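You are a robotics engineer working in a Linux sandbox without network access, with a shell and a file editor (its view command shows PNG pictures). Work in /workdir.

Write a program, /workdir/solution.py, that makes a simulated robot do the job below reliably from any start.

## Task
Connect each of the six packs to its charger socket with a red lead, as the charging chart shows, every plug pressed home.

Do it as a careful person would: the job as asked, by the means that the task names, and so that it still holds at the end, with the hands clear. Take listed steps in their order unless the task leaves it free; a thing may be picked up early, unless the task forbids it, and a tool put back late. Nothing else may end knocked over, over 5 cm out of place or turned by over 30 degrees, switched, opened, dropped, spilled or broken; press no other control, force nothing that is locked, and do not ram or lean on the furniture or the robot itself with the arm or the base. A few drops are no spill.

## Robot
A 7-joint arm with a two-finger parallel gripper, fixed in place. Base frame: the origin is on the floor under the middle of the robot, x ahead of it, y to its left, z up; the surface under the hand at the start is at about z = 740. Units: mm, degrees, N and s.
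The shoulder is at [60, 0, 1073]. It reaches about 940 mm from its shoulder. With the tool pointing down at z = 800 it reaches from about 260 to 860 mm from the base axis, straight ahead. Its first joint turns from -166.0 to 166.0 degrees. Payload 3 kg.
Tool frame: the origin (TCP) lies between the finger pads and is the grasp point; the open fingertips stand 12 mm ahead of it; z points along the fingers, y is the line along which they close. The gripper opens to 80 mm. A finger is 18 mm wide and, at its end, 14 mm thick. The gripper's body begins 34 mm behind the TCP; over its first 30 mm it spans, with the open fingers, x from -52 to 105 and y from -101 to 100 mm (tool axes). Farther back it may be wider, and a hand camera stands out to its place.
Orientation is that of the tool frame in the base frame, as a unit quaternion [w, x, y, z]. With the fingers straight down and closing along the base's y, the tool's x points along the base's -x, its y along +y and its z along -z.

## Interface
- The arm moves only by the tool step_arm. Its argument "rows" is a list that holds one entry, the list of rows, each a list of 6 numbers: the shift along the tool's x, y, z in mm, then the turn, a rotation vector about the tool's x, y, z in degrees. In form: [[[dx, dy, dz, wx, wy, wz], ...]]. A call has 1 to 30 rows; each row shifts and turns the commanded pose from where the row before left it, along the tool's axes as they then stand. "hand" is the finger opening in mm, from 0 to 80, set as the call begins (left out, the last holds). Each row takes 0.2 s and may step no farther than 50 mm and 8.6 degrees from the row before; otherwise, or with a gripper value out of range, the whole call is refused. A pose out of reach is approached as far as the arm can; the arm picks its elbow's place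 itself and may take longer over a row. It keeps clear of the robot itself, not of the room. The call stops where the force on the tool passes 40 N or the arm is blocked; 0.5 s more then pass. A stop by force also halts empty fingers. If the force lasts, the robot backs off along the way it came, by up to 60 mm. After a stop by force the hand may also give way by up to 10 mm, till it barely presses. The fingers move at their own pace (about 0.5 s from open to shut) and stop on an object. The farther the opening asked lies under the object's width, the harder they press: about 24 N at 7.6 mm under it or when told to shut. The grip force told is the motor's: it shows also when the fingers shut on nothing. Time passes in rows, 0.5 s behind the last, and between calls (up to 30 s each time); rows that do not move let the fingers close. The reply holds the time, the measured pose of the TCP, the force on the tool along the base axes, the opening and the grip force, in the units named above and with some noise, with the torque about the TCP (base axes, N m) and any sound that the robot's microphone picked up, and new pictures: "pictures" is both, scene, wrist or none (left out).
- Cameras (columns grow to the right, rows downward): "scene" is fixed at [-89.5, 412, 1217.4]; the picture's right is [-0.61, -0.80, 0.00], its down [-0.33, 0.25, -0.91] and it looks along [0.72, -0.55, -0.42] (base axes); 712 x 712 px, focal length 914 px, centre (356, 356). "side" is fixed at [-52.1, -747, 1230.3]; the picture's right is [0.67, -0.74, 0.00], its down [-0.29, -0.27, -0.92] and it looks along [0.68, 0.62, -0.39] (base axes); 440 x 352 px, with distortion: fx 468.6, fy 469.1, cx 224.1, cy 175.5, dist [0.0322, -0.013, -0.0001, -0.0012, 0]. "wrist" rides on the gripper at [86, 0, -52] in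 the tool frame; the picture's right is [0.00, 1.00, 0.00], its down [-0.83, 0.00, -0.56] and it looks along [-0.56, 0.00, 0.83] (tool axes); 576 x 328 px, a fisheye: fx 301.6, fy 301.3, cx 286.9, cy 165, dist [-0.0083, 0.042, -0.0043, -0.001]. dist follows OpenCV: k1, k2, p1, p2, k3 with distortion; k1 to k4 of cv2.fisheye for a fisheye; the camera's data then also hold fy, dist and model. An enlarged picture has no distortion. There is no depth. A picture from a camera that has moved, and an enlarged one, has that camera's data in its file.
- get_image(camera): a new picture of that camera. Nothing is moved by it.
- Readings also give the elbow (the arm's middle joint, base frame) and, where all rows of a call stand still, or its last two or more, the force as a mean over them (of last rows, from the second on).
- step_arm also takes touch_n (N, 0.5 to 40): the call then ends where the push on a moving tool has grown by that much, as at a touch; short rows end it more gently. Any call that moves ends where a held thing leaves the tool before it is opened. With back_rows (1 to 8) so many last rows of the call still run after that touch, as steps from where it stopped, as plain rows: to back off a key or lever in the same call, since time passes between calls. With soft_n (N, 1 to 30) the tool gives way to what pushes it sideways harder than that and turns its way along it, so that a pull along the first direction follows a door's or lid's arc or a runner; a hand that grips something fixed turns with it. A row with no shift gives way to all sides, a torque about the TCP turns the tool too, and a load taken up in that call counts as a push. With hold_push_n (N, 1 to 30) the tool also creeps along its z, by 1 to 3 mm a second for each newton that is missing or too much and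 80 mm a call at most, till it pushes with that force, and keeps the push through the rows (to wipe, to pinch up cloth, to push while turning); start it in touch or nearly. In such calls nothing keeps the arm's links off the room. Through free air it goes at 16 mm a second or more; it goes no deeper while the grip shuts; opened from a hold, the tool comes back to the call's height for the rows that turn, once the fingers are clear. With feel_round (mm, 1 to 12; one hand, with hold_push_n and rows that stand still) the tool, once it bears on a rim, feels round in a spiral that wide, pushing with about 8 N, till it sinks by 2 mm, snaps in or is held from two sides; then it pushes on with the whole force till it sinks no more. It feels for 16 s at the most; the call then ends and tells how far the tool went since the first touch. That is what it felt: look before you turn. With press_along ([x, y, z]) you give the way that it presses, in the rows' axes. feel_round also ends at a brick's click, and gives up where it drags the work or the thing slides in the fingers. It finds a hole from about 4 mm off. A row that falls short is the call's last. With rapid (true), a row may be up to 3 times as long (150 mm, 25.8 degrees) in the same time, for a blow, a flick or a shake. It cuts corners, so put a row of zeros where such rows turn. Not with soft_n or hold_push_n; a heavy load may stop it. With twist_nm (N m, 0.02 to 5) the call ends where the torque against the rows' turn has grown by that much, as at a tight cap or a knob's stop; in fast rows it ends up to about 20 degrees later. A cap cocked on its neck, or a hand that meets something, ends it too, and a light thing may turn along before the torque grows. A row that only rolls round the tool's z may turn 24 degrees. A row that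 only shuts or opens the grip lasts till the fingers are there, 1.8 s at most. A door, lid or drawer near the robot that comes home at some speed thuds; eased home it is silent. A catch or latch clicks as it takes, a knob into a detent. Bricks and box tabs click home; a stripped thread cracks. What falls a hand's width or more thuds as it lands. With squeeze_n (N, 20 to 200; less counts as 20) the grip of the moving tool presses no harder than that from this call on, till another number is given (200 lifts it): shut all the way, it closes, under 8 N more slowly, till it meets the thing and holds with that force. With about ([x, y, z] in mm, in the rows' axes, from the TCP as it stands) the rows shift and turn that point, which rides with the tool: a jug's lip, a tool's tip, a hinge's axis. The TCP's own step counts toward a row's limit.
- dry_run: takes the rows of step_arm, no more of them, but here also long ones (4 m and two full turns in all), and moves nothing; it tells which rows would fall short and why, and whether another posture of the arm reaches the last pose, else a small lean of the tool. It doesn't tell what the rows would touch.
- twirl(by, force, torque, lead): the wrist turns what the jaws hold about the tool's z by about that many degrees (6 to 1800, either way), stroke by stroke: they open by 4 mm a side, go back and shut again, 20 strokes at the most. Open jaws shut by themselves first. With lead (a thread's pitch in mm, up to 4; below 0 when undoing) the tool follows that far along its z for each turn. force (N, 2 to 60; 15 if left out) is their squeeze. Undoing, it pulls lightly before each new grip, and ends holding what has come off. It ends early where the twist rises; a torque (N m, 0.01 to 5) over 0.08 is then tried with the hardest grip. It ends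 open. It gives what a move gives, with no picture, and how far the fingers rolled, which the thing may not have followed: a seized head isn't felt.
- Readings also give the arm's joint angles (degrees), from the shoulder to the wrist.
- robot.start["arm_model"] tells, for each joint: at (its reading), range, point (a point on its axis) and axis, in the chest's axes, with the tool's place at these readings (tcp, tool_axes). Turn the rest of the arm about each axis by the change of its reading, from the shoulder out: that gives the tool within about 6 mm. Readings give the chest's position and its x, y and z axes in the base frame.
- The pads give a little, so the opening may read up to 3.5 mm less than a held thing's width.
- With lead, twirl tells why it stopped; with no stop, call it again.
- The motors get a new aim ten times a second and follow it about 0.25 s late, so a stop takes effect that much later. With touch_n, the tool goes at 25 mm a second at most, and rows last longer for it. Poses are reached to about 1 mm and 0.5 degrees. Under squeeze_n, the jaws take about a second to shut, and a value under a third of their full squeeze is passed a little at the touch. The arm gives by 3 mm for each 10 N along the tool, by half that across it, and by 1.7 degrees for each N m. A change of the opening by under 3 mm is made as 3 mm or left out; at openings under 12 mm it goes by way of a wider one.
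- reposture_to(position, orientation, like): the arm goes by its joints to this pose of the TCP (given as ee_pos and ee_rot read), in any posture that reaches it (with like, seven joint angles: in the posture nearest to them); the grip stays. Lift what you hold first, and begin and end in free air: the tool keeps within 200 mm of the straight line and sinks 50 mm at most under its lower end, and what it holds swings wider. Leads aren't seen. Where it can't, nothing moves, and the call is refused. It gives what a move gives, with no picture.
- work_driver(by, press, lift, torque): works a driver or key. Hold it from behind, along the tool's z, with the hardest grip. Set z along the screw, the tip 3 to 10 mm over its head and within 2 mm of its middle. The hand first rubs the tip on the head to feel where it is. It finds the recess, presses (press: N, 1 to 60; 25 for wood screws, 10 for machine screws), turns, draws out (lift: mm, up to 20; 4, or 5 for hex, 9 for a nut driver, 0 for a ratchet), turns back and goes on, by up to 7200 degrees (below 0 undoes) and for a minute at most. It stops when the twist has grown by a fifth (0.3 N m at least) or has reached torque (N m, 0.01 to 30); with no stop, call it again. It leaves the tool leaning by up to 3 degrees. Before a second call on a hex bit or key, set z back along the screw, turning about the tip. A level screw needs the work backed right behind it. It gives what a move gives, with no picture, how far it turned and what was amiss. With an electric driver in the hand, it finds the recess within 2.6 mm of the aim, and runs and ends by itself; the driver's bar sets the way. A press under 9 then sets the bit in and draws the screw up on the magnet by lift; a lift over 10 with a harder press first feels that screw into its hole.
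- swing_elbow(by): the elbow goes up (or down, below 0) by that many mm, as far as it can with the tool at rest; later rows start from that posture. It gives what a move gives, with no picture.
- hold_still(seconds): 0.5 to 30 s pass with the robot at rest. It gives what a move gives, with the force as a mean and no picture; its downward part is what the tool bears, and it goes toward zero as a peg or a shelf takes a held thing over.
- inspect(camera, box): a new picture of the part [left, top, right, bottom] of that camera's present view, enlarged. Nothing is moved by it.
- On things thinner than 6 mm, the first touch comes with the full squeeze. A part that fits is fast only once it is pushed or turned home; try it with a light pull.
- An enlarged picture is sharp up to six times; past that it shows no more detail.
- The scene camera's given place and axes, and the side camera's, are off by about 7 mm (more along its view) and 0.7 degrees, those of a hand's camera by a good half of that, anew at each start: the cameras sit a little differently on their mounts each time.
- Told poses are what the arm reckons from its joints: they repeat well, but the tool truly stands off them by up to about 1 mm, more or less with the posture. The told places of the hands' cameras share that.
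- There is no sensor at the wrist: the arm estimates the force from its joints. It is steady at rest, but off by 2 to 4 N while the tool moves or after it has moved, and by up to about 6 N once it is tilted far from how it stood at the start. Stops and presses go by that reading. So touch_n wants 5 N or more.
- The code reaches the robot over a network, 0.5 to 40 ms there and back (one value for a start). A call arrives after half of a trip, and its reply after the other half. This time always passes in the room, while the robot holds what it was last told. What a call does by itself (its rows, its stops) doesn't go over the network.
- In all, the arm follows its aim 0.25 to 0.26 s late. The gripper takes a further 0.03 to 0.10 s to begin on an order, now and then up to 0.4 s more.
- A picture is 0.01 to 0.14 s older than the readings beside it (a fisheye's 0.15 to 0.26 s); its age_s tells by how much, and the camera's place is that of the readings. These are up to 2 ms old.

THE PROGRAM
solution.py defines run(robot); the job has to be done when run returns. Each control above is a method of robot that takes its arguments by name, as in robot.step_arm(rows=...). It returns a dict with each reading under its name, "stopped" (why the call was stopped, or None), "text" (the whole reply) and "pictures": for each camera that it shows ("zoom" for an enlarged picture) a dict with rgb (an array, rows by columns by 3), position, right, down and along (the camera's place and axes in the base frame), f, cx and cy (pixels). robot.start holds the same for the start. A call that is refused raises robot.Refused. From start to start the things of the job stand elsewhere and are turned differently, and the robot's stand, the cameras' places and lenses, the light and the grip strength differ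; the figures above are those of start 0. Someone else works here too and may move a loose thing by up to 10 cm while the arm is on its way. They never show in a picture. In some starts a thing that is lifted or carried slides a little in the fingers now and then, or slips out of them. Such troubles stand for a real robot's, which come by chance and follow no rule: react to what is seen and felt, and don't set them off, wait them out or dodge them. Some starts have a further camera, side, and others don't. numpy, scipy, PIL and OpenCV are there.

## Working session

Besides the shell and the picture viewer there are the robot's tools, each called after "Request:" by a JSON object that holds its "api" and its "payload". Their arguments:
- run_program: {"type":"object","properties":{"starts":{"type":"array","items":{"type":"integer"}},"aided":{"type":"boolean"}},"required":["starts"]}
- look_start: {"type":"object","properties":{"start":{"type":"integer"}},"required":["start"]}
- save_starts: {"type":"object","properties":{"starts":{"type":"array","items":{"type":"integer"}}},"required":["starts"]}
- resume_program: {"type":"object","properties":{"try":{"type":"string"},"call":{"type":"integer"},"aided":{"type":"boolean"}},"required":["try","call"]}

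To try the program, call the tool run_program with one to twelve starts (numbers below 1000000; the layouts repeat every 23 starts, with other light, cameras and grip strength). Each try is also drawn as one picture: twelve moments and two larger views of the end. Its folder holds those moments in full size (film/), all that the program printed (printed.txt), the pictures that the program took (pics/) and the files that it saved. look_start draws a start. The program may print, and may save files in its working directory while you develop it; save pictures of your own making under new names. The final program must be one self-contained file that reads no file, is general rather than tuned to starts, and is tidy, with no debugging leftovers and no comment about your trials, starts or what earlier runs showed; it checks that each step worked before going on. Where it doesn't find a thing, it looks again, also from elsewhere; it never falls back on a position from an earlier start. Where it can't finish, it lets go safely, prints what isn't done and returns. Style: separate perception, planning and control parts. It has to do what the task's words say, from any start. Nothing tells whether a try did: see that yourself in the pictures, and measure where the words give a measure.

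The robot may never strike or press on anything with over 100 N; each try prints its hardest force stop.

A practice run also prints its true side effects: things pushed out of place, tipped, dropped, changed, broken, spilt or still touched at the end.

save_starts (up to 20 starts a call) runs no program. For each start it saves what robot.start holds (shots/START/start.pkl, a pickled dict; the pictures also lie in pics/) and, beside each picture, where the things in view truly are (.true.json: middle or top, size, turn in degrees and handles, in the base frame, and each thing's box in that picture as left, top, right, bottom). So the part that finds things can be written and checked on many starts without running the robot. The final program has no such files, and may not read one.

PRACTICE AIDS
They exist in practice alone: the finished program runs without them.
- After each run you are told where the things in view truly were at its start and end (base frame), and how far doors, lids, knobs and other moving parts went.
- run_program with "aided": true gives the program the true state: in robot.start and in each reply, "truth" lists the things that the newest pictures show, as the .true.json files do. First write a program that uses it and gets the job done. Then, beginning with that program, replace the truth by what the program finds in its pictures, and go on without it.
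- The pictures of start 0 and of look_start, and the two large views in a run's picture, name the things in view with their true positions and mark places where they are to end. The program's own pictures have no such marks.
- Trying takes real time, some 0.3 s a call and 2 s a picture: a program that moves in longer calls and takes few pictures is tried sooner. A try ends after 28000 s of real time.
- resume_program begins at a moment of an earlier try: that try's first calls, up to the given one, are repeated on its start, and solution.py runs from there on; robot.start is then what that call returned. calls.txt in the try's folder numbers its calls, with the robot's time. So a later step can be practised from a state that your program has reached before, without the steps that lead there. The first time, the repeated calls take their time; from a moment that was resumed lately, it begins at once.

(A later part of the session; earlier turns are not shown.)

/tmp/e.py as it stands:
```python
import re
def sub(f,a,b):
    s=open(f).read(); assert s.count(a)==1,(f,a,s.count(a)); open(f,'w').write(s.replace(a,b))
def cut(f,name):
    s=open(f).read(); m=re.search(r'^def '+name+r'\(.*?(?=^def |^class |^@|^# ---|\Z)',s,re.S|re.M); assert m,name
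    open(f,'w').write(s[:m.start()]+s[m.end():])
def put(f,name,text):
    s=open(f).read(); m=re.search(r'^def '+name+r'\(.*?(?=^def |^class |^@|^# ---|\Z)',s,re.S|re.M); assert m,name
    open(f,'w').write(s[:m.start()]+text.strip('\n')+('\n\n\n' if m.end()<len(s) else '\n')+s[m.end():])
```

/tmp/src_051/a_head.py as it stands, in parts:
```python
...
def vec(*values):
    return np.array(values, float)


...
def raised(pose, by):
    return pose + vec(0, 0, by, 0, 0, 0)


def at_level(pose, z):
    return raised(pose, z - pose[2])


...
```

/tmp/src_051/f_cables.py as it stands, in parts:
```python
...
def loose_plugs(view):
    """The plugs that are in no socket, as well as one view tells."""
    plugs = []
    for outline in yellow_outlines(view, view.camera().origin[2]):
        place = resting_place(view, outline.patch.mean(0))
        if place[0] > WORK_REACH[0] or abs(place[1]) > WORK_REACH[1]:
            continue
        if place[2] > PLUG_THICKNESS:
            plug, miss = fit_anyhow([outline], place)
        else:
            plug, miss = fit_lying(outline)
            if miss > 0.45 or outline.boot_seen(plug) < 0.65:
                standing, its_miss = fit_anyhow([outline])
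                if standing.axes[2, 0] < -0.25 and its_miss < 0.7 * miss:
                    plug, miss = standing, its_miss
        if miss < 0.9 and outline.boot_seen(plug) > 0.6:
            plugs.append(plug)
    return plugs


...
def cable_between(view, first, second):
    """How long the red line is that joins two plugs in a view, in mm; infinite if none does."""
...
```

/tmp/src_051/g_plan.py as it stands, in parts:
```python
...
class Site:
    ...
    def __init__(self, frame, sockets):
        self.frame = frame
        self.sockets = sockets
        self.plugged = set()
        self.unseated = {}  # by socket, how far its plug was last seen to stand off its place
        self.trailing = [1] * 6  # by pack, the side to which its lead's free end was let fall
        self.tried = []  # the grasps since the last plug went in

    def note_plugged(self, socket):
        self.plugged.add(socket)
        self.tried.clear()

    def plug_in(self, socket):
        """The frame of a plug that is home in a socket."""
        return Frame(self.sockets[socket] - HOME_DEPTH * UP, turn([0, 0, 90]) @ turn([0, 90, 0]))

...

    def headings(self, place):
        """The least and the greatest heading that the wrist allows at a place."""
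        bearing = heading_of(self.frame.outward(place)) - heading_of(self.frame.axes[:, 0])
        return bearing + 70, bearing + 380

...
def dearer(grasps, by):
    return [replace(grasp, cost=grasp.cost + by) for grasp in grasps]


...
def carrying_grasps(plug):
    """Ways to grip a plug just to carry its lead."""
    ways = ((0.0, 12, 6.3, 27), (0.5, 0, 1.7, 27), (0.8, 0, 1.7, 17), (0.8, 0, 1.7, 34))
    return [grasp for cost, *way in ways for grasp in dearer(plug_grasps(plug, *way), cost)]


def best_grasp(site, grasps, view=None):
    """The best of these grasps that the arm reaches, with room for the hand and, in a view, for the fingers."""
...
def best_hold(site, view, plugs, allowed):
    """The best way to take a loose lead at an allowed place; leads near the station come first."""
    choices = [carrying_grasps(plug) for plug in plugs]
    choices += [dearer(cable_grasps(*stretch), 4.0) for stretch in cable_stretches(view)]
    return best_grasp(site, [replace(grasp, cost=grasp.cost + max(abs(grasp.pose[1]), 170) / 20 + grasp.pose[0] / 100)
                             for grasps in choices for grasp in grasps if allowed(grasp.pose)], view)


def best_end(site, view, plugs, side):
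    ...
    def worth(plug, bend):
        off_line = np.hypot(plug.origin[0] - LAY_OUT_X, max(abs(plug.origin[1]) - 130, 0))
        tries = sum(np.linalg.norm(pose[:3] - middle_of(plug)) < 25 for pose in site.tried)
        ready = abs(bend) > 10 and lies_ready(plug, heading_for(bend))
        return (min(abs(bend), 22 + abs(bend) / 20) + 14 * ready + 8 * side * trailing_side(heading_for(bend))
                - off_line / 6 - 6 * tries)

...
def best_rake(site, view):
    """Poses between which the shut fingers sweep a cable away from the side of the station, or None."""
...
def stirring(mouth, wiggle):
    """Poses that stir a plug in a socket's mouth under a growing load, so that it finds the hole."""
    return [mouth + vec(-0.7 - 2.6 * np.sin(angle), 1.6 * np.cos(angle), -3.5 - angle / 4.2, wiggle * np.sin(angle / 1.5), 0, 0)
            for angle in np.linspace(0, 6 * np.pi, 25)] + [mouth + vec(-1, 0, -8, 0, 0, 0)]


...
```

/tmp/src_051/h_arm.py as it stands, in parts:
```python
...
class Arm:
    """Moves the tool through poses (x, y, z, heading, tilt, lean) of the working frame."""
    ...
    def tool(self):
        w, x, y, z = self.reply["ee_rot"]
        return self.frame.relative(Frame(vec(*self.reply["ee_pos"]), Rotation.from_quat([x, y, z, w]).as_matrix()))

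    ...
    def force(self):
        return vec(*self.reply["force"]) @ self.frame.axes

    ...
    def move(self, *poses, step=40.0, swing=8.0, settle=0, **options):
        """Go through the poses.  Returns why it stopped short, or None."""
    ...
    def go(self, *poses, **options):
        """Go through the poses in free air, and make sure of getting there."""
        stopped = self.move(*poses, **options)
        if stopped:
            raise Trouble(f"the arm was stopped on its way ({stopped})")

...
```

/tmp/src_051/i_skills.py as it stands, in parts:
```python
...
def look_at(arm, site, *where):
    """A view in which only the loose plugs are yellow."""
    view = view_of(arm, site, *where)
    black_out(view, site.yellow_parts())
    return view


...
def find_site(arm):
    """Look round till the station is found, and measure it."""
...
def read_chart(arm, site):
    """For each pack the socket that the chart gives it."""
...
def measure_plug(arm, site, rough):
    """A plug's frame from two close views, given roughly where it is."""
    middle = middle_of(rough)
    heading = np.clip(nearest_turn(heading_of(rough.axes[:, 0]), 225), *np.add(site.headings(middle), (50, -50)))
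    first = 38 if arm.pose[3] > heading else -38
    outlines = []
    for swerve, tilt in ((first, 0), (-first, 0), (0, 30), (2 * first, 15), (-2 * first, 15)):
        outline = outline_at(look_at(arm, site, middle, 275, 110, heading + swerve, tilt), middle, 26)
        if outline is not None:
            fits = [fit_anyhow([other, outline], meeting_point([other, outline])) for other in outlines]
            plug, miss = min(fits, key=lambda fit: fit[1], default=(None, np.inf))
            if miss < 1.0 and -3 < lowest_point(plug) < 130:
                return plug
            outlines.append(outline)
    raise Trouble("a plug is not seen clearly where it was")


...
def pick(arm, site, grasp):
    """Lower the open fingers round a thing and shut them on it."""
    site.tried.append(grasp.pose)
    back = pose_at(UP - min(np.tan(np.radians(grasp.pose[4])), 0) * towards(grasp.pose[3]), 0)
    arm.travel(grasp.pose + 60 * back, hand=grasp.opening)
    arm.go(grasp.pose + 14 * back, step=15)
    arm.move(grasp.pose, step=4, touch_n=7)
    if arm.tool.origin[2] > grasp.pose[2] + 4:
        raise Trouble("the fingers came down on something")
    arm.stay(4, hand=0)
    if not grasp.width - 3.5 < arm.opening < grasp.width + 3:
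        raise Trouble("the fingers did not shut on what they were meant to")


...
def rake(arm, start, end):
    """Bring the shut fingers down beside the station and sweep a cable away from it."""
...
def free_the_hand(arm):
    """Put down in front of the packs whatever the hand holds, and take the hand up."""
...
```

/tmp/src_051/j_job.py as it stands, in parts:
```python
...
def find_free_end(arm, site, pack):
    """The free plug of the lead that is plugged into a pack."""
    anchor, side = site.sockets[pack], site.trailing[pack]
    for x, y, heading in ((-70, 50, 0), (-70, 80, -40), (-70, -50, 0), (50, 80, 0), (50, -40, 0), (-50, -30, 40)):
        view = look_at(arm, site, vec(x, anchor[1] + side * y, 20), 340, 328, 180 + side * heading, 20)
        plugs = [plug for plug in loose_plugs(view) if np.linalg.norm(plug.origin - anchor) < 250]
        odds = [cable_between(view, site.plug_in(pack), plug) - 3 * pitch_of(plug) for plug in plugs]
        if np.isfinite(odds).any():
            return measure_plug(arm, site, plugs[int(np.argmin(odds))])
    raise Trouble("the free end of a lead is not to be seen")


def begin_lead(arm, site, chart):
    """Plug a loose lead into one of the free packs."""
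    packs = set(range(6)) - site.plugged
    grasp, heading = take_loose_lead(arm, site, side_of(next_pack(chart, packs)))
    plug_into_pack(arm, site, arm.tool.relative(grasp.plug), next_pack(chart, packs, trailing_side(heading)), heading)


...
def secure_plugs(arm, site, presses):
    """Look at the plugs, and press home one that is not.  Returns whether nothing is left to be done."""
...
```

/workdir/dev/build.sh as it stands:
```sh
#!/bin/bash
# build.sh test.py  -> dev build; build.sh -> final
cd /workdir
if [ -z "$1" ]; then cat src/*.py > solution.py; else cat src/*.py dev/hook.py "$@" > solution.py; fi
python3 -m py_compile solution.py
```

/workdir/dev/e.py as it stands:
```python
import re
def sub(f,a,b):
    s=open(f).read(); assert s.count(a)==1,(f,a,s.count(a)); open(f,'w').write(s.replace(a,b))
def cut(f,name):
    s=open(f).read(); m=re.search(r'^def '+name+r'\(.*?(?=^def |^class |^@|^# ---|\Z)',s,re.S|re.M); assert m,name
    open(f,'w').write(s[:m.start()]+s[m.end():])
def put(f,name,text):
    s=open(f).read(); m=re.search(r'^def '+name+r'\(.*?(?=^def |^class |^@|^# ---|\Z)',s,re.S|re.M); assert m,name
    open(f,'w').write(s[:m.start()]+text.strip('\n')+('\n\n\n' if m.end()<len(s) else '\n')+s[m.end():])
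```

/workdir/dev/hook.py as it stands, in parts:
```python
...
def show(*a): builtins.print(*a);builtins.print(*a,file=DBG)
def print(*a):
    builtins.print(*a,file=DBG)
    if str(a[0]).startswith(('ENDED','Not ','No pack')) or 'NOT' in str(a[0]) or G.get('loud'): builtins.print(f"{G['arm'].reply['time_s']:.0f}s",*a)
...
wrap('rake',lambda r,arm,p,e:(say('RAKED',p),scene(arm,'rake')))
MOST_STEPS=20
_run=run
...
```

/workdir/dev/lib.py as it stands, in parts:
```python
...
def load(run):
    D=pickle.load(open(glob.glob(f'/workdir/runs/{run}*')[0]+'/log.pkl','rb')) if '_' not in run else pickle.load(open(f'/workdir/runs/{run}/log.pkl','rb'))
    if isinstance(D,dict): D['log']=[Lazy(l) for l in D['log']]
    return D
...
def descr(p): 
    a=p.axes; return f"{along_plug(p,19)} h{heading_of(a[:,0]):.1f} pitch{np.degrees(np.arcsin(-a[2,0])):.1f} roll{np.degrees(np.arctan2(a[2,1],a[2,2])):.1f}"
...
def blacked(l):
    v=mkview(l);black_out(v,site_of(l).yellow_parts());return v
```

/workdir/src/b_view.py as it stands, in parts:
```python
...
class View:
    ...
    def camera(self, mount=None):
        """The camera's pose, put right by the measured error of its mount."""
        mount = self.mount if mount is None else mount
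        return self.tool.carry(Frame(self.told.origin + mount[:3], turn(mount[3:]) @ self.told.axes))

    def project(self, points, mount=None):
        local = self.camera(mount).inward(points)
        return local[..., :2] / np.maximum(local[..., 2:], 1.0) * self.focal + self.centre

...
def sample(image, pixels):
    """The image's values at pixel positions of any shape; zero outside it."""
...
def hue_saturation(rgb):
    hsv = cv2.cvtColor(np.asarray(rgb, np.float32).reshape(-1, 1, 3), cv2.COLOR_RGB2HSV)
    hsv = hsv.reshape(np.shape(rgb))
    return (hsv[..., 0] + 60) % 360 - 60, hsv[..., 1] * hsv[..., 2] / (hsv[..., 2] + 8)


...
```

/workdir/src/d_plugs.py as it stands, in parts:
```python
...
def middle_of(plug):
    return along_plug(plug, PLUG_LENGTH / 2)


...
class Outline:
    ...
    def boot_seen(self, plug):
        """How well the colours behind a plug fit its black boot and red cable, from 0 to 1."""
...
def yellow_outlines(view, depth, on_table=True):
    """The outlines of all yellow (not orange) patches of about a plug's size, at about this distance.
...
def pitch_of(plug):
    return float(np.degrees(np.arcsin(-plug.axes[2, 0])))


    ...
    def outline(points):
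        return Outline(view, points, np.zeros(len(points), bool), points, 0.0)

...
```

View /workdir/v/a.png

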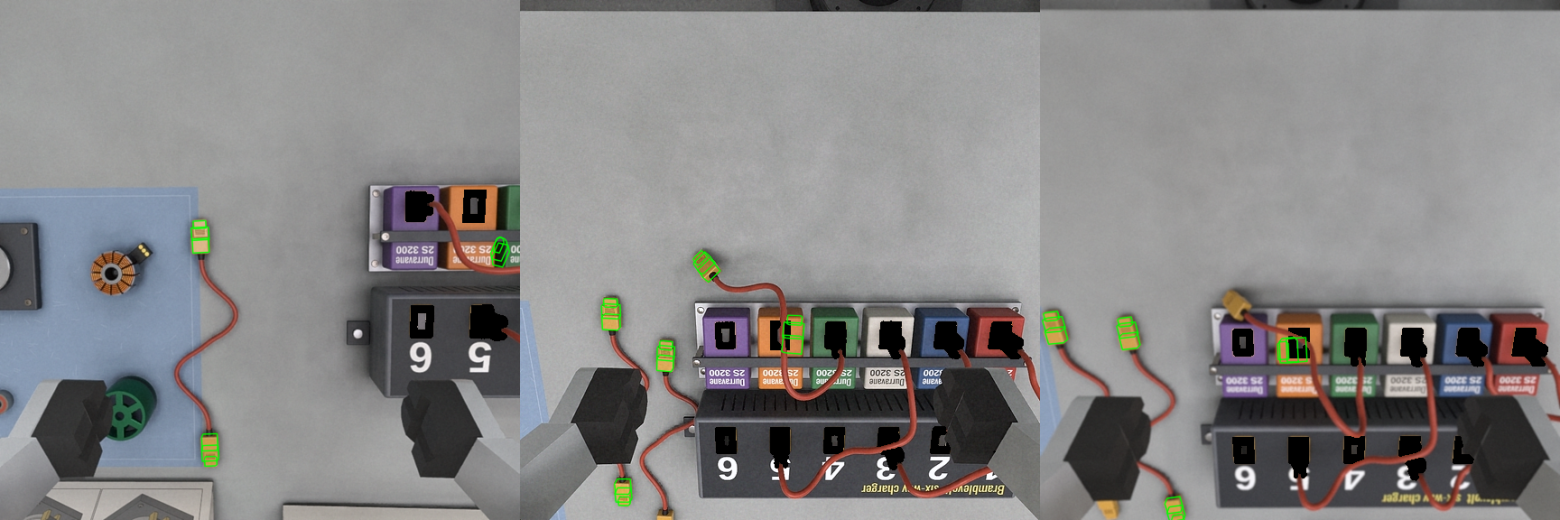

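```bash
cd /workdir; python3 - <<'E'
exec(open('dev/e.py').read())
sub('src/f_cables.py','if miss < 0.9 and outline.boot_seen(plug) > 0.6:','if miss < 0.9 and outline.boot_seen(plug) > 0.35 + 0.28 * miss:')
sub('src/g_plan.py','''        self.tried = []  # the grasps since the last plug went in
''','''        self.tried = []  # the grasps since the last plug went in
        self.missed = []  # the places at which a closer look has shown no plug
''')
sub('src/g_plan.py','''    def headings(self, place):''','''    def misled(self, plug):
        """How often a closer look has shown no plug where this one seems to be."""
        return sum(np.linalg.norm(place - middle_of(plug)) < 20 for place in self.missed)

    def headings(self, place):''')
sub('src/g_plan.py','''        self.tried.clear()
''','''        self.tried.clear()
        self.missed.clear()
''')
sub('src/g_plan.py','choices = [carrying_grasps(plug) for plug in plugs]','choices = [dearer(carrying_grasps(plug), 8 * site.misled(plug)) for plug in plugs]')
sub('src/g_plan.py','- off_line / 6 - 6 * tries)','- off_line / 6 - 6 * tries - 15 * site.misled(plug))')
sub('src/i_skills.py','''            outlines.append(outline)
    raise''','''            outlines.append(outline)
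    site.missed.append(middle)
    raise''')
sub('src/j_job.py','''        site.tried.append(grasp.pose)
        plug = measure_plug(arm, site, grasp.plug)
        site.tried.pop()
        rough, grasp = grasp, best_grasp(site, carrying_grasps(plug), view)
''','''        rough, grasp = grasp, best_grasp(site, carrying_grasps(measure_plug(arm, site, grasp.plug)), view)
''')
sub('src/j_job.py','''        odds = [cable_between(view, site.plug_in(pack), plug) - 3 * pitch_of(plug) for plug in plugs]
''','''        odds = [cable_between(view, site.plug_in(pack), plug) - 3 * pitch_of(plug) + 150 * site.misled(plug)
                for plug in plugs]
''')
E
cat > /tmp/cmp3.py <<'E'
exec(open('/workdir/dev/lib.py').read())
import multiprocessing as mp
def job(a):
    run,k=a;l=DATA[run][k];v=blacked(l);out=[]
    O=yellow_outlines(v,v.camera().origin[2])
    for p in loose_plugs(v):
        o=min(O,key=lambda o:np.linalg.norm(v.project(middle_of(p))-o.patch.mean(0)))
        if o.boot_seen(p)<=0.6: out.append(f"{descr(p)} b{o.boot_seen(p):.2f} hue{np.median(hue_saturation(sample(v.rgb,o.patch))[0]):.0f}")
    return run,l['t'],l['tag'],out
np.set_printoptions(precision=0)
DATA={r:load(r)['log'] for r in ('051_start62','051_start59','051_start56','051_start47','049_start33','045_start9','045_start3')}
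jobs=[(r,k) for r in DATA for k,l in enumerate(DATA[r]) if l['tag'] in('find_free_end','fetch_lead','take_loose_lead')]
with mp.Pool(2) as p: R=p.map(job,jobs)
for run,t,tag,out in R:
    if out: print(run[-2:],round(t),tag,' | '.join(out))
print(len(R))
E
time python3 /tmp/cmp3.py; grep -v pressed runs/051_start56/dbg.txt | awk '{if ($1 ~ /^[0-9]+s$/) t=$1+0} t>=305 && t<=440' | cut -c1-170
```

```text
62 32 take_loose_lead [ 78. -19.  72.] h-24.5 pitch63.6 roll67.1 b0.50 hue34
62 38 fetch_lead [141.  50.  67.] h64.5 pitch29.3 roll49.5 b0.50 hue50 | [145.  36.  64.] h-27.5 pitch54.2 roll-25.1 b0.50 hue50
62 204 take_loose_lead [-64. 297.   5.] h-172.9 pitch-0.0 roll0.0 b0.57 hue36
62 209 fetch_lead [151.  29.  56.] h-26.1 pitch55.3 roll152.3 b0.50 hue50
62 383 fetch_lead [141.  50.  67.] h79.2 pitch10.1 roll-125.1 b0.50 hue49
62 406 fetch_lead [146.  45.  60.] h77.4 pitch13.4 roll55.1 b0.50 hue49
62 451 take_loose_lead [   7. -239.    5.] h-174.1 pitch-0.0 roll0.0 b0.59 hue36 | [  67. -193.    5.] h-178.9 pitch-0.0 roll0.0 b0.51 hue36
62 613 fetch_lead [  80. -148.  101.] h82.0 pitch52.0 roll170.5 b0.50 hue34
62 729 find_free_end [ -29. -131.   17.] h-111.3 pitch51.7 roll-166.9 b0.59 hue36
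62 758 find_free_end [ -29. -131.   17.] h-111.2 pitch51.2 roll-167.4 b0.55 hue36
62 817 find_free_end [ 206. -283.    5.] h8.4 pitch-0.0 roll0.0 b0.50 hue36
62 1088 fetch_lead [  86. -100.   93.] h132.4 pitch54.8 roll-58.3 b0.50 hue32
59 133 find_free_end [217. 240.  19.] h5.4 pitch56.2 roll-43.5 b0.50 hue36
59 380 fetch_lead [143.  50.  69.] h82.8 pitch6.7 roll-113.9 b0.50 hue48
59 650 find_free_end [148.  88.  63.] h3.4 pitch44.4 roll93.4 b0.49 hue49
59 898 take_loose_lead [148.  81.  55.] h68.4 pitch23.2 roll42.5 b0.50 hue43
59 961 take_loose_lead [146.  81.  56.] h65.2 pitch23.0 roll42.3 b0.50 hue43
59 1050 take_loose_lead [148.  80.  56.] h81.6 pitch11.9 roll46.1 b0.50 hue43
59 1080 take_loose_lead [148.  81.  55.] h71.9 pitch21.1 roll43.0 b0.50 hue43
59 1161 take_loose_lead [148.  79.  55.] h99.9 pitch-8.3 roll-132.7 b0.50 hue44
56 69 take_loose_lead [ -1. 164.  17.] h155.9 pitch45.1 roll-46.7 b0.50 hue36
47 35 take_loose_lead [144. 203.   5.] h-6.6 pitch-0.0 roll0.0 b0.56 hue37
47 75 take_loose_lead [  5. 176.  18.] h154.7 pitch50.3 roll143.9 b0.50 hue36
47 400 take_loose_lead [  7. 176.  17.] h155.7 pitch42.7 roll136.7 b0.50 hue36
47 486 take_loose_lead [ 143. -302.   18.] h-44.1 pitch52.6 roll-133.3 b0.50 hue36
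33 67 take_loose_lead [ -2. 163.  18.] h152.9 pitch47.0 roll132.3 b0.50 hue36
33 105 take_loose_lead [ -4. 162.  19.] h142.3 pitch55.0 roll-54.8 b0.50 hue36
33 143 take_loose_lead [ -6. 162.  19.] h134.7 pitch59.2 roll-59.5 b0.50 hue36
33 224 take_loose_lead [  1. 164.  14.] h162.4 pitch35.4 roll-17.8 b0.50 hue36
33 266 take_loose_lead [ -4. 162.  19.] h139.9 pitch52.2 roll137.8 b0.50 hue36
33 291 take_loose_lead [ -7. 161.  20.] h126.2 pitch63.1 roll-66.0 b0.50 hue35
33 330 take_loose_lead [ -6. 162.  19.] h138.5 pitch62.1 roll-54.6 b0.50 hue36
33 368 take_loose_lead [ -3. 162.  18.] h151.8 pitch48.2 roll131.8 b0.50 hue35
33 408 take_loose_lead [ -6. 162.  19.] h135.4 pitch59.7 roll-58.2 b0.50 hue35
33 432 take_loose_lead [ -6. 162.  19.] h139.6 pitch61.7 roll-52.7 b0.50 hue36
33 472 take_loose_lead [ -4. 163.  19.] h143.4 pitch54.8 roll-53.7 b0.50 hue35
33 512 take_loose_lead [ -3. 163.  18.] h148.8 pitch50.9 roll-51.7 b0.50 hue36
33 831 take_loose_lead [ -7. 161.  20.] h123.8 pitch58.6 roll123.4 b0.50 hue36
33 847 take_loose_lead [ -5. 161.  19.] h135.2 pitch55.7 roll133.4 b0.50 hue36
33 892 take_loose_lead [ -4. 162.  18.] h139.1 pitch55.2 roll-44.7 b0.50 hue36
33 1014 take_loose_lead [ -6. 162.  19.] h131.8 pitch60.6 roll-56.4 b0.50 hue35
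33 1030 take_loose_lead [ -8. 162.  20.] h120.3 pitch65.4 roll-68.9 b0.50 hue35
33 1073 take_loose_lead [ -5. 162.  19.] h141.5 pitch55.2 roll136.1 b0.50 hue36
33 1198 take_loose_lead [ -4. 163.  19.] h146.5 pitch57.0 roll-47.7 b0.50 hue36
t9 32 take_loose_lead [  72. -114.   77.] h-54.7 pitch62.2 roll135.3 b0.50 hue34
t9 433 take_loose_lead [271. 238.  18.] h62.8 pitch42.8 roll91.0 b0.50 hue36
t9 501 find_free_end [149.  59.  55.] h109.6 pitch-13.7 roll41.8 b0.49 hue46
t9 649 take_loose_lead [268. 241.  17.] h47.1 pitch37.2 roll71.8 b0.50 hue36
t9 812 fetch_lead [143.  52.  71.] h83.3 pitch6.4 roll-114.1 b0.50 hue46 | [149.  63.  63.] h65.0 pitch59.7 roll-127.4 b0.50 hue46
t3 33 take_loose_lead [ -13. -206.    5.] h173.0 pitch-0.0 roll0.0 b0.52 hue36 | [ 12. 184.   5.] h153.7 pitch-0.0 roll0.0 b0.50 hue35
t3 69 take_loose_lead [ -14. -206.    5.] h175.0 pitch-0.0 roll0.0 b0.50 hue36 | [ 12. 184.   5.] h153.1 pitch-0.0 roll0.0 b0.50 hue35
t3 212 take_loose_lead [ -13. -206.    5.] h173.4 pitch-0.0 roll0.0 b0.47 hue36 | [ 12. 184.   5.] h153.6 pitch-0.0 roll0.0 b0.50 hue35
214
311s PACK 1  p1:0.7/1 p3:0.7/0 c5:0.7/1
324s plug [ 88.8 256.6  18.6] h63 p47 r56 err[ 0.8 -0.7  0.2] tilt44
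331s pick [ 85.2 255.8  32.3  84.4   7.4 -12. ] w 10.0 dz-0.5 23.6
343s TROUBLE in measure_held the plug has slipped out of the fingers [-110.  150.   60.  135.   15.   -0.] 3.9 
Not yet: the plug has slipped out of the fingers.
362s plug [-112.4  165.4   15.8] h164 p39 r-14 err[-0.2  0.6  1.3] tilt51
370s pick [-109.3  162.3   29.3  174.4   16.2  -12. ] w 16.5 dz-0.4 23.8
373s  held [11.2  0.1 28. ]  felt0.6 38 W
383s  held [ 0.7 -0.7 30.8]  felt0.9 58 W
389s STOP stand_up g stopped in row 16: the held thing left the tool; the commanded pose is [-124.7  152.6   26.1  174.1    2.7    0. ] [ 1.8 -0.4  0.9] 0.0
391s TROUBLE in measure_held the plug has slipped out of the fingers [-110.   150.    60.   174.4   15.     0. ] 0.0 
Not yet: the plug has slipped out of the fingers.
409s plug [-108.   147.6   18.1] h176 p57 r2 err[-0.1 -0.3  0.7] tilt34
416s pick [-108.6  147.9   32.3  172.6    0.     0. ] w 16.1 dz0.3 24.5
419s  held [13.9 -0.1 30.7]  felt-0.4 51 W
430s  held [ 3.4 -0.3 34.8]  felt0.5 73 W
437s  held [-3.1 -0.1 35.1]  felt0.9 85 W
real	1m49.303s
user	3m30.244s
sys	0m2.115s
```

```bash
cd /workdir; python3 - <<'E'
exec(open('dev/e.py').read())
sub('src/f_cables.py','outline.boot_seen(plug) > 0.35 + 0.28 * miss:','outline.boot_seen(plug) > 0.5 + miss / 9:')
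E
cat > dev/t_a.py <<'E'
def _run(robot):
    G['loud']=1
    arm=Arm(robot);site=find_site(arm);chart=read_chart(arm,site)
    for side in (1,-1):
        view=look_at(arm,site,vec(50,260*side,0),370,328)
        sweep=best_rake(site,view);show('rake',side,sweep)
        if sweep is not None:
            rake(arm,*sweep);look_at(arm,site,vec(50,260*side,0),370,328);break
    global press_in
    real=press_in
    def half(arm,aim,wiggle):
        arm.go(raised(aim, 20), step=12)
        arm.go(raised(aim, 3), step=5, settle=1)
        unloaded=arm.force[2]
        arm.move(raised(aim, -3), step=2)
        arm.move(*[p+vec(0,0,0.25*max(0,aim[2]-3.5-p[2]),0,0,0) for p in stirring(aim, wiggle)])
        show('half',arm.tool.origin[2]-aim[2],arm.force[2]-unloaded,arm.sounds)
        arm.move(at_level(arm.pose, arm.tool.origin[2] - 1), step=4)
        return True
    press_in=half
    for _ in range(3):
        try: begin_lead(arm,site,chart);break
        except Trouble: free_the_hand(arm)
    press_in=real
    presses=Counter()
    for _ in range(3):
        secure_plugs(arm,site,presses)
        if not site.unseated: break
E
dev/build.sh dev/t_a.py
```

```text
(no output)
```

Request:
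{"api": "run_program", "payload": {"starts": [8,11,2,3], "aided": true}}

```text
start 8: the program ran to its end; ended at 204 s after 154 calls; force stops 0; side effects: none; picture: runs/052_start8/film.png
truly, at the start (base frame, mm): charging lead middle [612.0, 87.0, 743.0]; yellow plug middle [707.0, 67.0, 745.0], turned -93.0 degrees; yellow plug middle [502.0, 80.0, 745.0], turned -93.0 degrees; charging lead middle [624.0, 141.0, 743.0]; yellow plug middle [727.0, 145.0, 745.0], turned -88.0 degrees; yellow plug middle [521.0, 137.0, 745.0], turned -88.0 degrees; charging lead middle [486.0, 179.0, 743.0]; yellow plug middle [589.0, 166.0, 745.0], turned -97.0 degrees; yellow plug middle [384.0, 192.0, 745.0], turned -97.0 degrees; charging lead middle [675.0, -265.0, 744.0]; yellow plug middle [769.0, -234.0, 745.0], turned -82.0 degrees; yellow plug middle [564.0, -261.0, 745.0], turned -82.0 degrees; charging lead middle [677.0, -299.0, 743.0]; yellow plug middle [779.0, -282.0, 745.0], turned -81.0 degrees; yellow plug middle [575.0, -315.0, 745.0], turned -81.0 degrees; charging lead middle [604.0, -363.0, 743.0]
truly, at the end (base frame, mm): charging lead middle [600.0, 141.0, 743.0]; yellow plug middle [690.0, 139.0, 745.0], turned -90.0 degrees; yellow plug middle [503.0, 90.0, 745.0], turned -64.0 degrees; charging lead middle [604.0, 182.0, 743.0]; yellow plug middle [704.0, 166.0, 745.0], turned -103.0 degrees; yellow plug middle [498.0, 179.0, 745.0], turned -83.0 degrees; charging lead middle [499.0, -13.0, 809.0]; yellow plug middle [458.0, 64.0, 754.0], turned 36.0 degrees; yellow plug middle [519.0, -68.0, 784.0], turned 0.0 degrees; charging lead middle [675.0, -265.0, 744.0]; yellow plug middle [769.0, -234.0, 745.0],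 turned -82.0 degrees; yellow plug middle [564.0, -261.0, 745.0], turned -82.0 degrees; charging lead middle [677.0, -299.0, 743.0]; yellow plug middle [779.0, -282.0, 745.0], turned -81.0 degrees; yellow plug middle [575.0, -315.0, 745.0], turned -81.0 degrees; charging lead middle [604.0, -363.0, 743.0]
20s CAL= ([1.117, -4.014, 0.497, -0.18, 0.068, 0.084], [518.7, -93.03, 739.78], 0.042, [1.0196, 0.9808, 1.0]) [97.3 -0.  51. ]
rake 1 (array([122.1, 202. ,  15.5, 270. ,  32. ,   0. ]), array([102.1, 272. ,  15.8, 270. ,  32. ,   0. ]))
43s 43s RAKED [122.1 202.   15.5 270.   32.    0. ]
63s 63s plug [-135.7  284.1    5.7] h171 p-1 r0 err[-0.2 -0.   0.5] tilt90
70s 70s pick [-127.1  282.8   14.1  171.2   12.9    0. ] w 16.0 dz-0.4 30.1
100s 100s plug [-136.3 -119.1    5.6] h-90 p-0 r1 err[-0.5 -0.2  0.4] tilt90
108s 108s pick [-136.3 -109.4   15.2  269.9   46.     0. ] w 16.1 dz-0.4 30.0
112s 112s  held [14.   0.9 25.2]  felt1.2 39 W
120s 120s  held [-8.7  0.5 30.6]  felt0.7 90 W
128s 128s  held [-9.   0.7 30.7]  felt-0.1 90 W
half -3.557286783182917 9.899999999999999 []
144s 144s PACK 3  p3:4.5/9
167s 167s CHECK {2: array([-5. , -0.5,  4.5])} 1  p3:4.5/9
173s 173s pick [ -5.   24.5  58.2 270.    0.    0. ] w 16.5 dz1.2 29.3
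183s 183s RESEAT 2 [-5.  -0.5  4.5] ['snap']  p3:0.5/0
203s 203s CHECK {} 1  p3:0.5/0
END 1 {}  p3:0.5/0

start 11: the program ran to its end; ended at 199 s after 135 calls; force stops 0; side effects: none; picture: runs/052_start11/film.png
truly, at the start (base frame, mm): charging lead middle [698.0, 170.0, 746.0]; yellow plug middle [786.0, 124.0, 745.0], turned -107.0 degrees; yellow plug middle [589.0, 185.0, 745.0], turned -107.0 degrees; charging lead middle [603.0, 273.0, 743.0]; yellow plug middle [706.0, 284.0, 745.0], turned -84.0 degrees; yellow plug middle [501.0, 262.0, 745.0], turned -84.0 degrees; charging lead middle [707.0, 336.0, 743.0]; yellow plug middle [809.0, 345.0, 745.0], turned -85.0 degrees; yellow plug middle [604.0, 328.0, 745.0], turned -85.0 degrees; charging lead middle [603.0, -201.0, 744.0]; yellow plug middle [706.0, -188.0, 746.0], turned -83.0 degrees; yellow plug middle [500.0, -213.0, 745.0], turned -84.0 degrees; charging lead middle [663.0, -227.0, 744.0]; yellow plug middle [766.0, -232.0, 745.0], turned -92.0 degrees; yellow plug middle [559.0, -217.0, 746.0], turned -97.0 degrees; charging lead middle [638.0, -289.0, 743.0]
truly, at the end (base frame, mm): charging lead middle [684.0, 228.0, 746.0]; yellow plug middle [771.0, 200.0, 745.0], turned -106.0 degrees; yellow plug middle [584.0, 192.0, 745.0], turned -74.0 degrees; charging lead middle [603.0, 274.0, 743.0]; yellow plug middle [706.0, 284.0, 745.0], turned -84.0 degrees; yellow plug middle [502.0, 271.0, 745.0], turned -91.0 degrees; charging lead middle [707.0, 336.0, 743.0]; yellow plug middle [809.0, 345.0, 745.0], turned -85.0 degrees; yellow plug middle [604.0, 328.0, 745.0], turned -85.0 degrees; charging lead middle [465.0, 5.0, 744.0]; yellow plug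 middle [525.0, 88.0, 745.0], turned 143.0 degrees; yellow plug middle [399.0, -71.0, 746.0], turned 125.0 degrees; charging lead middle [536.0, 145.0, 771.0]; yellow plug middle [515.0, 242.0, 746.0], turned -170.0 degrees; yellow plug middle [570.0, 50.0, 780.0], turned -154.0 degrees; charging lead middle [638.0, -289.0, 743.0]
22s CAL= ([-0.268, 2.888, 1.085, -0.411, -0.078, 0.033], [569.79, 7.64, 740.39], -0.009, [0.9754, 0.9944, 1.0321]) [97.3 -0.1 51.2]
rake 1 (array([156.7, 175.8,  15.5, 270. ,  32. ,   0. ]), array([136.7, 245.8,  15.8, 270. ,  32. ,   0. ]))
45s 45s RAKED [156.7 175.8  15.5 270.   32.    0. ]
62s 62s pick [ -35.5 -214.1   14.8  177.2   20.     0. ] w 3.7 dz0.1 30.1
90s 90s plug [-186.1  125.5    6.3] h126 p-3 r-178 err[0.7 1.2 1.7] tilt92
97s 97s pick [-181.   118.4   14.3  126.    14.6    0. ] w 16.0 dz0.4 29.5
131s 131s plug [-133.8 -117.7    5.9] h-91 p1 r-177 err[1.  1.  1.3] tilt89
139s 139s pick [-133.7 -107.9   15.2  269.1   46.     0. ] w 16.0 dz-0.1 29.8
143s 143s  held [15.3 -0.9 28.1]  felt0.2 40 W
152s 152s  held [-7.9 -0.2 33.4]  felt0.7 92 W
159s 159s  held [ 8.  -0.8 31.7]  felt0.0 46 W
162s 162s  held [-7.  -0.8 32.2]  felt1.2 93 W
half -0.029287490513610237 15.4 []
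178s 178s PACK 3  p3:-4.1/77
199s 199s CHECK {} 0 
END 0 {}

start 2: the program ran to its end; ended at 214 s after 160 calls; force stops 0; side effects: none; picture: runs/052_start2/film.png
truly, at the start (base frame, mm): charging lead middle [659.0, 97.0, 743.0]; yellow plug middle [762.0, 89.0, 745.0], turned -95.0 degrees; yellow plug middle [557.0, 106.0, 745.0], turned -95.0 degrees; charging lead middle [676.0, 154.0, 743.0]; yellow plug middle [779.0, 152.0, 745.0], turned -91.0 degrees; yellow plug middle [573.0, 156.0, 745.0], turned -91.0 degrees; charging lead middle [538.0, 191.0, 743.0]; yellow plug middle [638.0, 166.0, 745.0], turned -104.0 degrees; yellow plug middle [438.0, 216.0, 745.0], turned -104.0 degrees; charging lead middle [675.0, -266.0, 747.0]; yellow plug middle [763.0, -230.0, 745.0], turned -75.0 degrees; yellow plug middle [564.0, -281.0, 745.0], turned -76.0 degrees; charging lead middle [697.0, -323.0, 743.0]; yellow plug middle [799.0, -309.0, 745.0], turned -82.0 degrees; yellow plug middle [595.0, -338.0, 745.0], turned -82.0 degrees; charging lead middle [567.0, -390.0, 743.0]
truly, at the end (base frame, mm): charging lead middle [546.0, -18.0, 811.0]; yellow plug middle [496.0, 53.0, 755.0], turned 49.0 degrees; yellow plug middle [569.0, -68.0, 784.0], turned 0.0 degrees; charging lead middle [658.0, 205.0, 743.0]; yellow plug middle [754.0, 175.0, 745.0], turned -113.0 degrees; yellow plug middle [552.0, 211.0, 745.0], turned -87.0 degrees; charging lead middle [529.0, 214.0, 743.0]; yellow plug middle [630.0, 213.0, 745.0], turned -92.0 degrees; yellow plug middle [428.0, 216.0, 745.0], turned -93.0 degrees; charging lead middle [675.0, -266.0, 747.0]; yellow plug middle [763.0, -230.0, 745.0], turned -75.0 degrees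; yellow plug middle [564.0, -281.0, 745.0], turned -76.0 degrees; charging lead middle [697.0, -323.0, 743.0]; yellow plug middle [799.0, -309.0, 745.0], turned -82.0 degrees; yellow plug middle [595.0, -338.0, 745.0], turned -82.0 degrees; charging lead middle [567.0, -390.0, 743.0]
21s CAL= ([-2.033, -2.916, 2.003, -0.259, -0.129, 0.368], [569.37, -93.64, 739.29], -0.015, [1.0305, 0.9921, 0.9788]) [97.3 -0.  51.1]
rake 1 (array([ 76.5, 210.4,  15.5, 270. ,  32. ,   0. ]), array([ 56.5, 280.4,  15.8, 270. ,  32. ,   0. ]))
44s 44s RAKED [ 76.5 210.4  15.5 270.   32.    0. ]
64s 64s plug [-12.2 198.9   5.8] h175 p-1 r0 err[ 0.3 -0.7  0.1] tilt90
72s 72s pick [ -3.5 198.2  14.1 175.1  13.    0. ] w 16.2 dz0.6 23.9
103s 103s plug [-134.5 -119.4    6.1] h-90 p-2 r-1 err[ 0.8 -0.   0.3] tilt90
111s 111s pick [-134.6 -109.6   15.2  270.2   46.     0. ] w 16.2 dz0.2 24.2
115s 115s  held [12.4 -0.4 28.4]  felt-1.3 46 W
124s 124s  held [-2.4 -0.5 34. ]  felt-0.7 79 W
130s 130s  held [-7.4 -0.6 33.4]  felt0.0 89 W
138s 138s  held [-6.2 -0.5 33. ]  felt0.3 87 W
half -2.8358330671733256 8.499999999999998 []
154s 154s PACK 3  p3:5.0/12
176s 176s CHECK {2: array([-6.5, -0.5,  4. ])} 1  p3:5.0/12
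182s 182s pick [ -6.5  24.5  57.7 270.    0.    0. ] w 16.8 dz2.6 23.8
193s 193s RESEAT 2 [-6.5 -0.5  4. ] ['snap']  p3:1.0/0
214s 214s CHECK {} 1  p3:1.0/0
END 1 {}  p3:1.0/0

start 3: the program ran to its end; ended at 203 s after 150 calls; force stops 0; side effects: none; picture: runs/052_start3/film.png
truly, at the start (base frame, mm): charging lead middle [692.0, 113.0, 743.0]; yellow plug middle [581.0, 140.0, 745.0], turned -120.0 degrees; charging lead middle [669.0, 202.0, 743.0]; yellow plug middle [772.0, 202.0, 745.0], turned -90.0 degrees; yellow plug middle [566.0, 202.0, 745.0], turned -90.0 degrees; charging lead middle [713.0, 289.0, 743.0]; yellow plug middle [815.0, 301.0, 745.0], turned -84.0 degrees; yellow plug middle [610.0, 278.0, 745.0], turned -84.0 degrees; charging lead middle [598.0, -237.0, 746.0]; yellow plug middle [696.0, -254.0, 745.0], turned -105.0 degrees; yellow plug middle [496.0, -201.0, 745.0], turned -105.0 degrees; charging lead middle [658.0, -258.0, 743.0]; yellow plug middle [761.0, -268.0, 745.0], turned -96.0 degrees; yellow plug middle [556.0, -248.0, 745.0], turned -96.0 degrees; charging lead middle [689.0, -319.0, 743.0]; yellow plug middle [792.0, -321.0, 745.0], turned -91.0 degrees
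truly, at the end (base frame, mm): charging lead middle [692.0, 113.0, 743.0]; yellow plug middle [762.0, 37.0, 745.0], turned -123.0 degrees; yellow plug middle [581.0, 140.0, 745.0], turned -120.0 degrees; charging lead middle [661.0, 249.0, 743.0]; yellow plug middle [755.0, 204.0, 745.0], turned -115.0 degrees; yellow plug middle [561.0, 287.0, 745.0], turned -106.0 degrees; charging lead middle [714.0, 301.0, 743.0]; yellow plug middle [816.0, 301.0, 745.0], turned -91.0 degrees; yellow plug middle [609.0, 289.0, 745.0], turned -79.0 degrees; charging lead middle [535.0, -121.0, 809.0]; yellow plug middle [493.0, -193.0, 754.0], turned 133.0 degrees; yellow plug middle [569.0, -68.0, 784.0], turned 180.0 degrees; charging lead middle [658.0, -258.0, 743.0]; yellow plug middle [761.0, -268.0, 745.0], turned -96.0 degrees; yellow plug middle [555.0, -248.0, 745.0], turned -96.0 degrees; charging lead middle [689.0, -319.0, 743.0]
22s CAL= ([-1.054, 1.657, 2.255, -0.618, 0.426, -0.05], [568.93, -42.0, 741.09], 0.024, [1.0025, 0.9878, 1.0101]) [97.3 -0.  51. ]
rake 1 (array([ 70.6, 207.4,  15.5, 270. ,  32. ,   0. ]), array([ 50.6, 277.4,  15.8, 270. ,  32. ,   0. ]))
45s 45s RAKED [ 70.6 207.4  15.5 270.   32.    0. ]
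61s 61s plug [ -72.3 -157.9    5.3] h165 p-0 r-1 err[0.7 1.1 1.4] tilt90
68s 68s pick [ -64.  -160.1   14.1  165.1   12.4    0. ] w 16.2 dz0.3 25.4
96s 96s plug [-134.3  118.4    5.1] h90 p-1 r1 err[0.6 0.3 1.1] tilt90
103s 103s pick [-134.3  108.8   15.2   90.1   46.     0. ] w 16.2 dz-0.0 25.7
107s 107s  held [13.3 -0.1 27.3]  felt0.3 42 W
116s 116s  held [-8.2 -0.2 32.7]  felt0.1 91 W
123s 123s  held [-8.1 -0.4 32.4]  felt0.3 91 W
half -2.975271666297985 8.900000000000002 []
140s 140s PACK 4  p4:3.2/12
160s 160s CHECK {3: array([-6.5, -0.5,  4. ])} 1  p4:3.2/12
170s 170s pick [ -6.5 -25.5  57.7  90.    0.    0. ] w 17.9 dz2.5 24.9
180s 180s RESEAT 3 [-6.5 -0.5  4. ] ['snap']  p4:-0.8/1
202s 202s CHECK {} 1  p4:-0.8/1
END 1 {}  p4:-0.8/1
```

```bash
cd /workdir; sed -i 's/^MOST_STEPS=20/MOST_STEPS=28/' dev/hook.py; dev/build.sh dev/none.py
```

```text
(no output)
```

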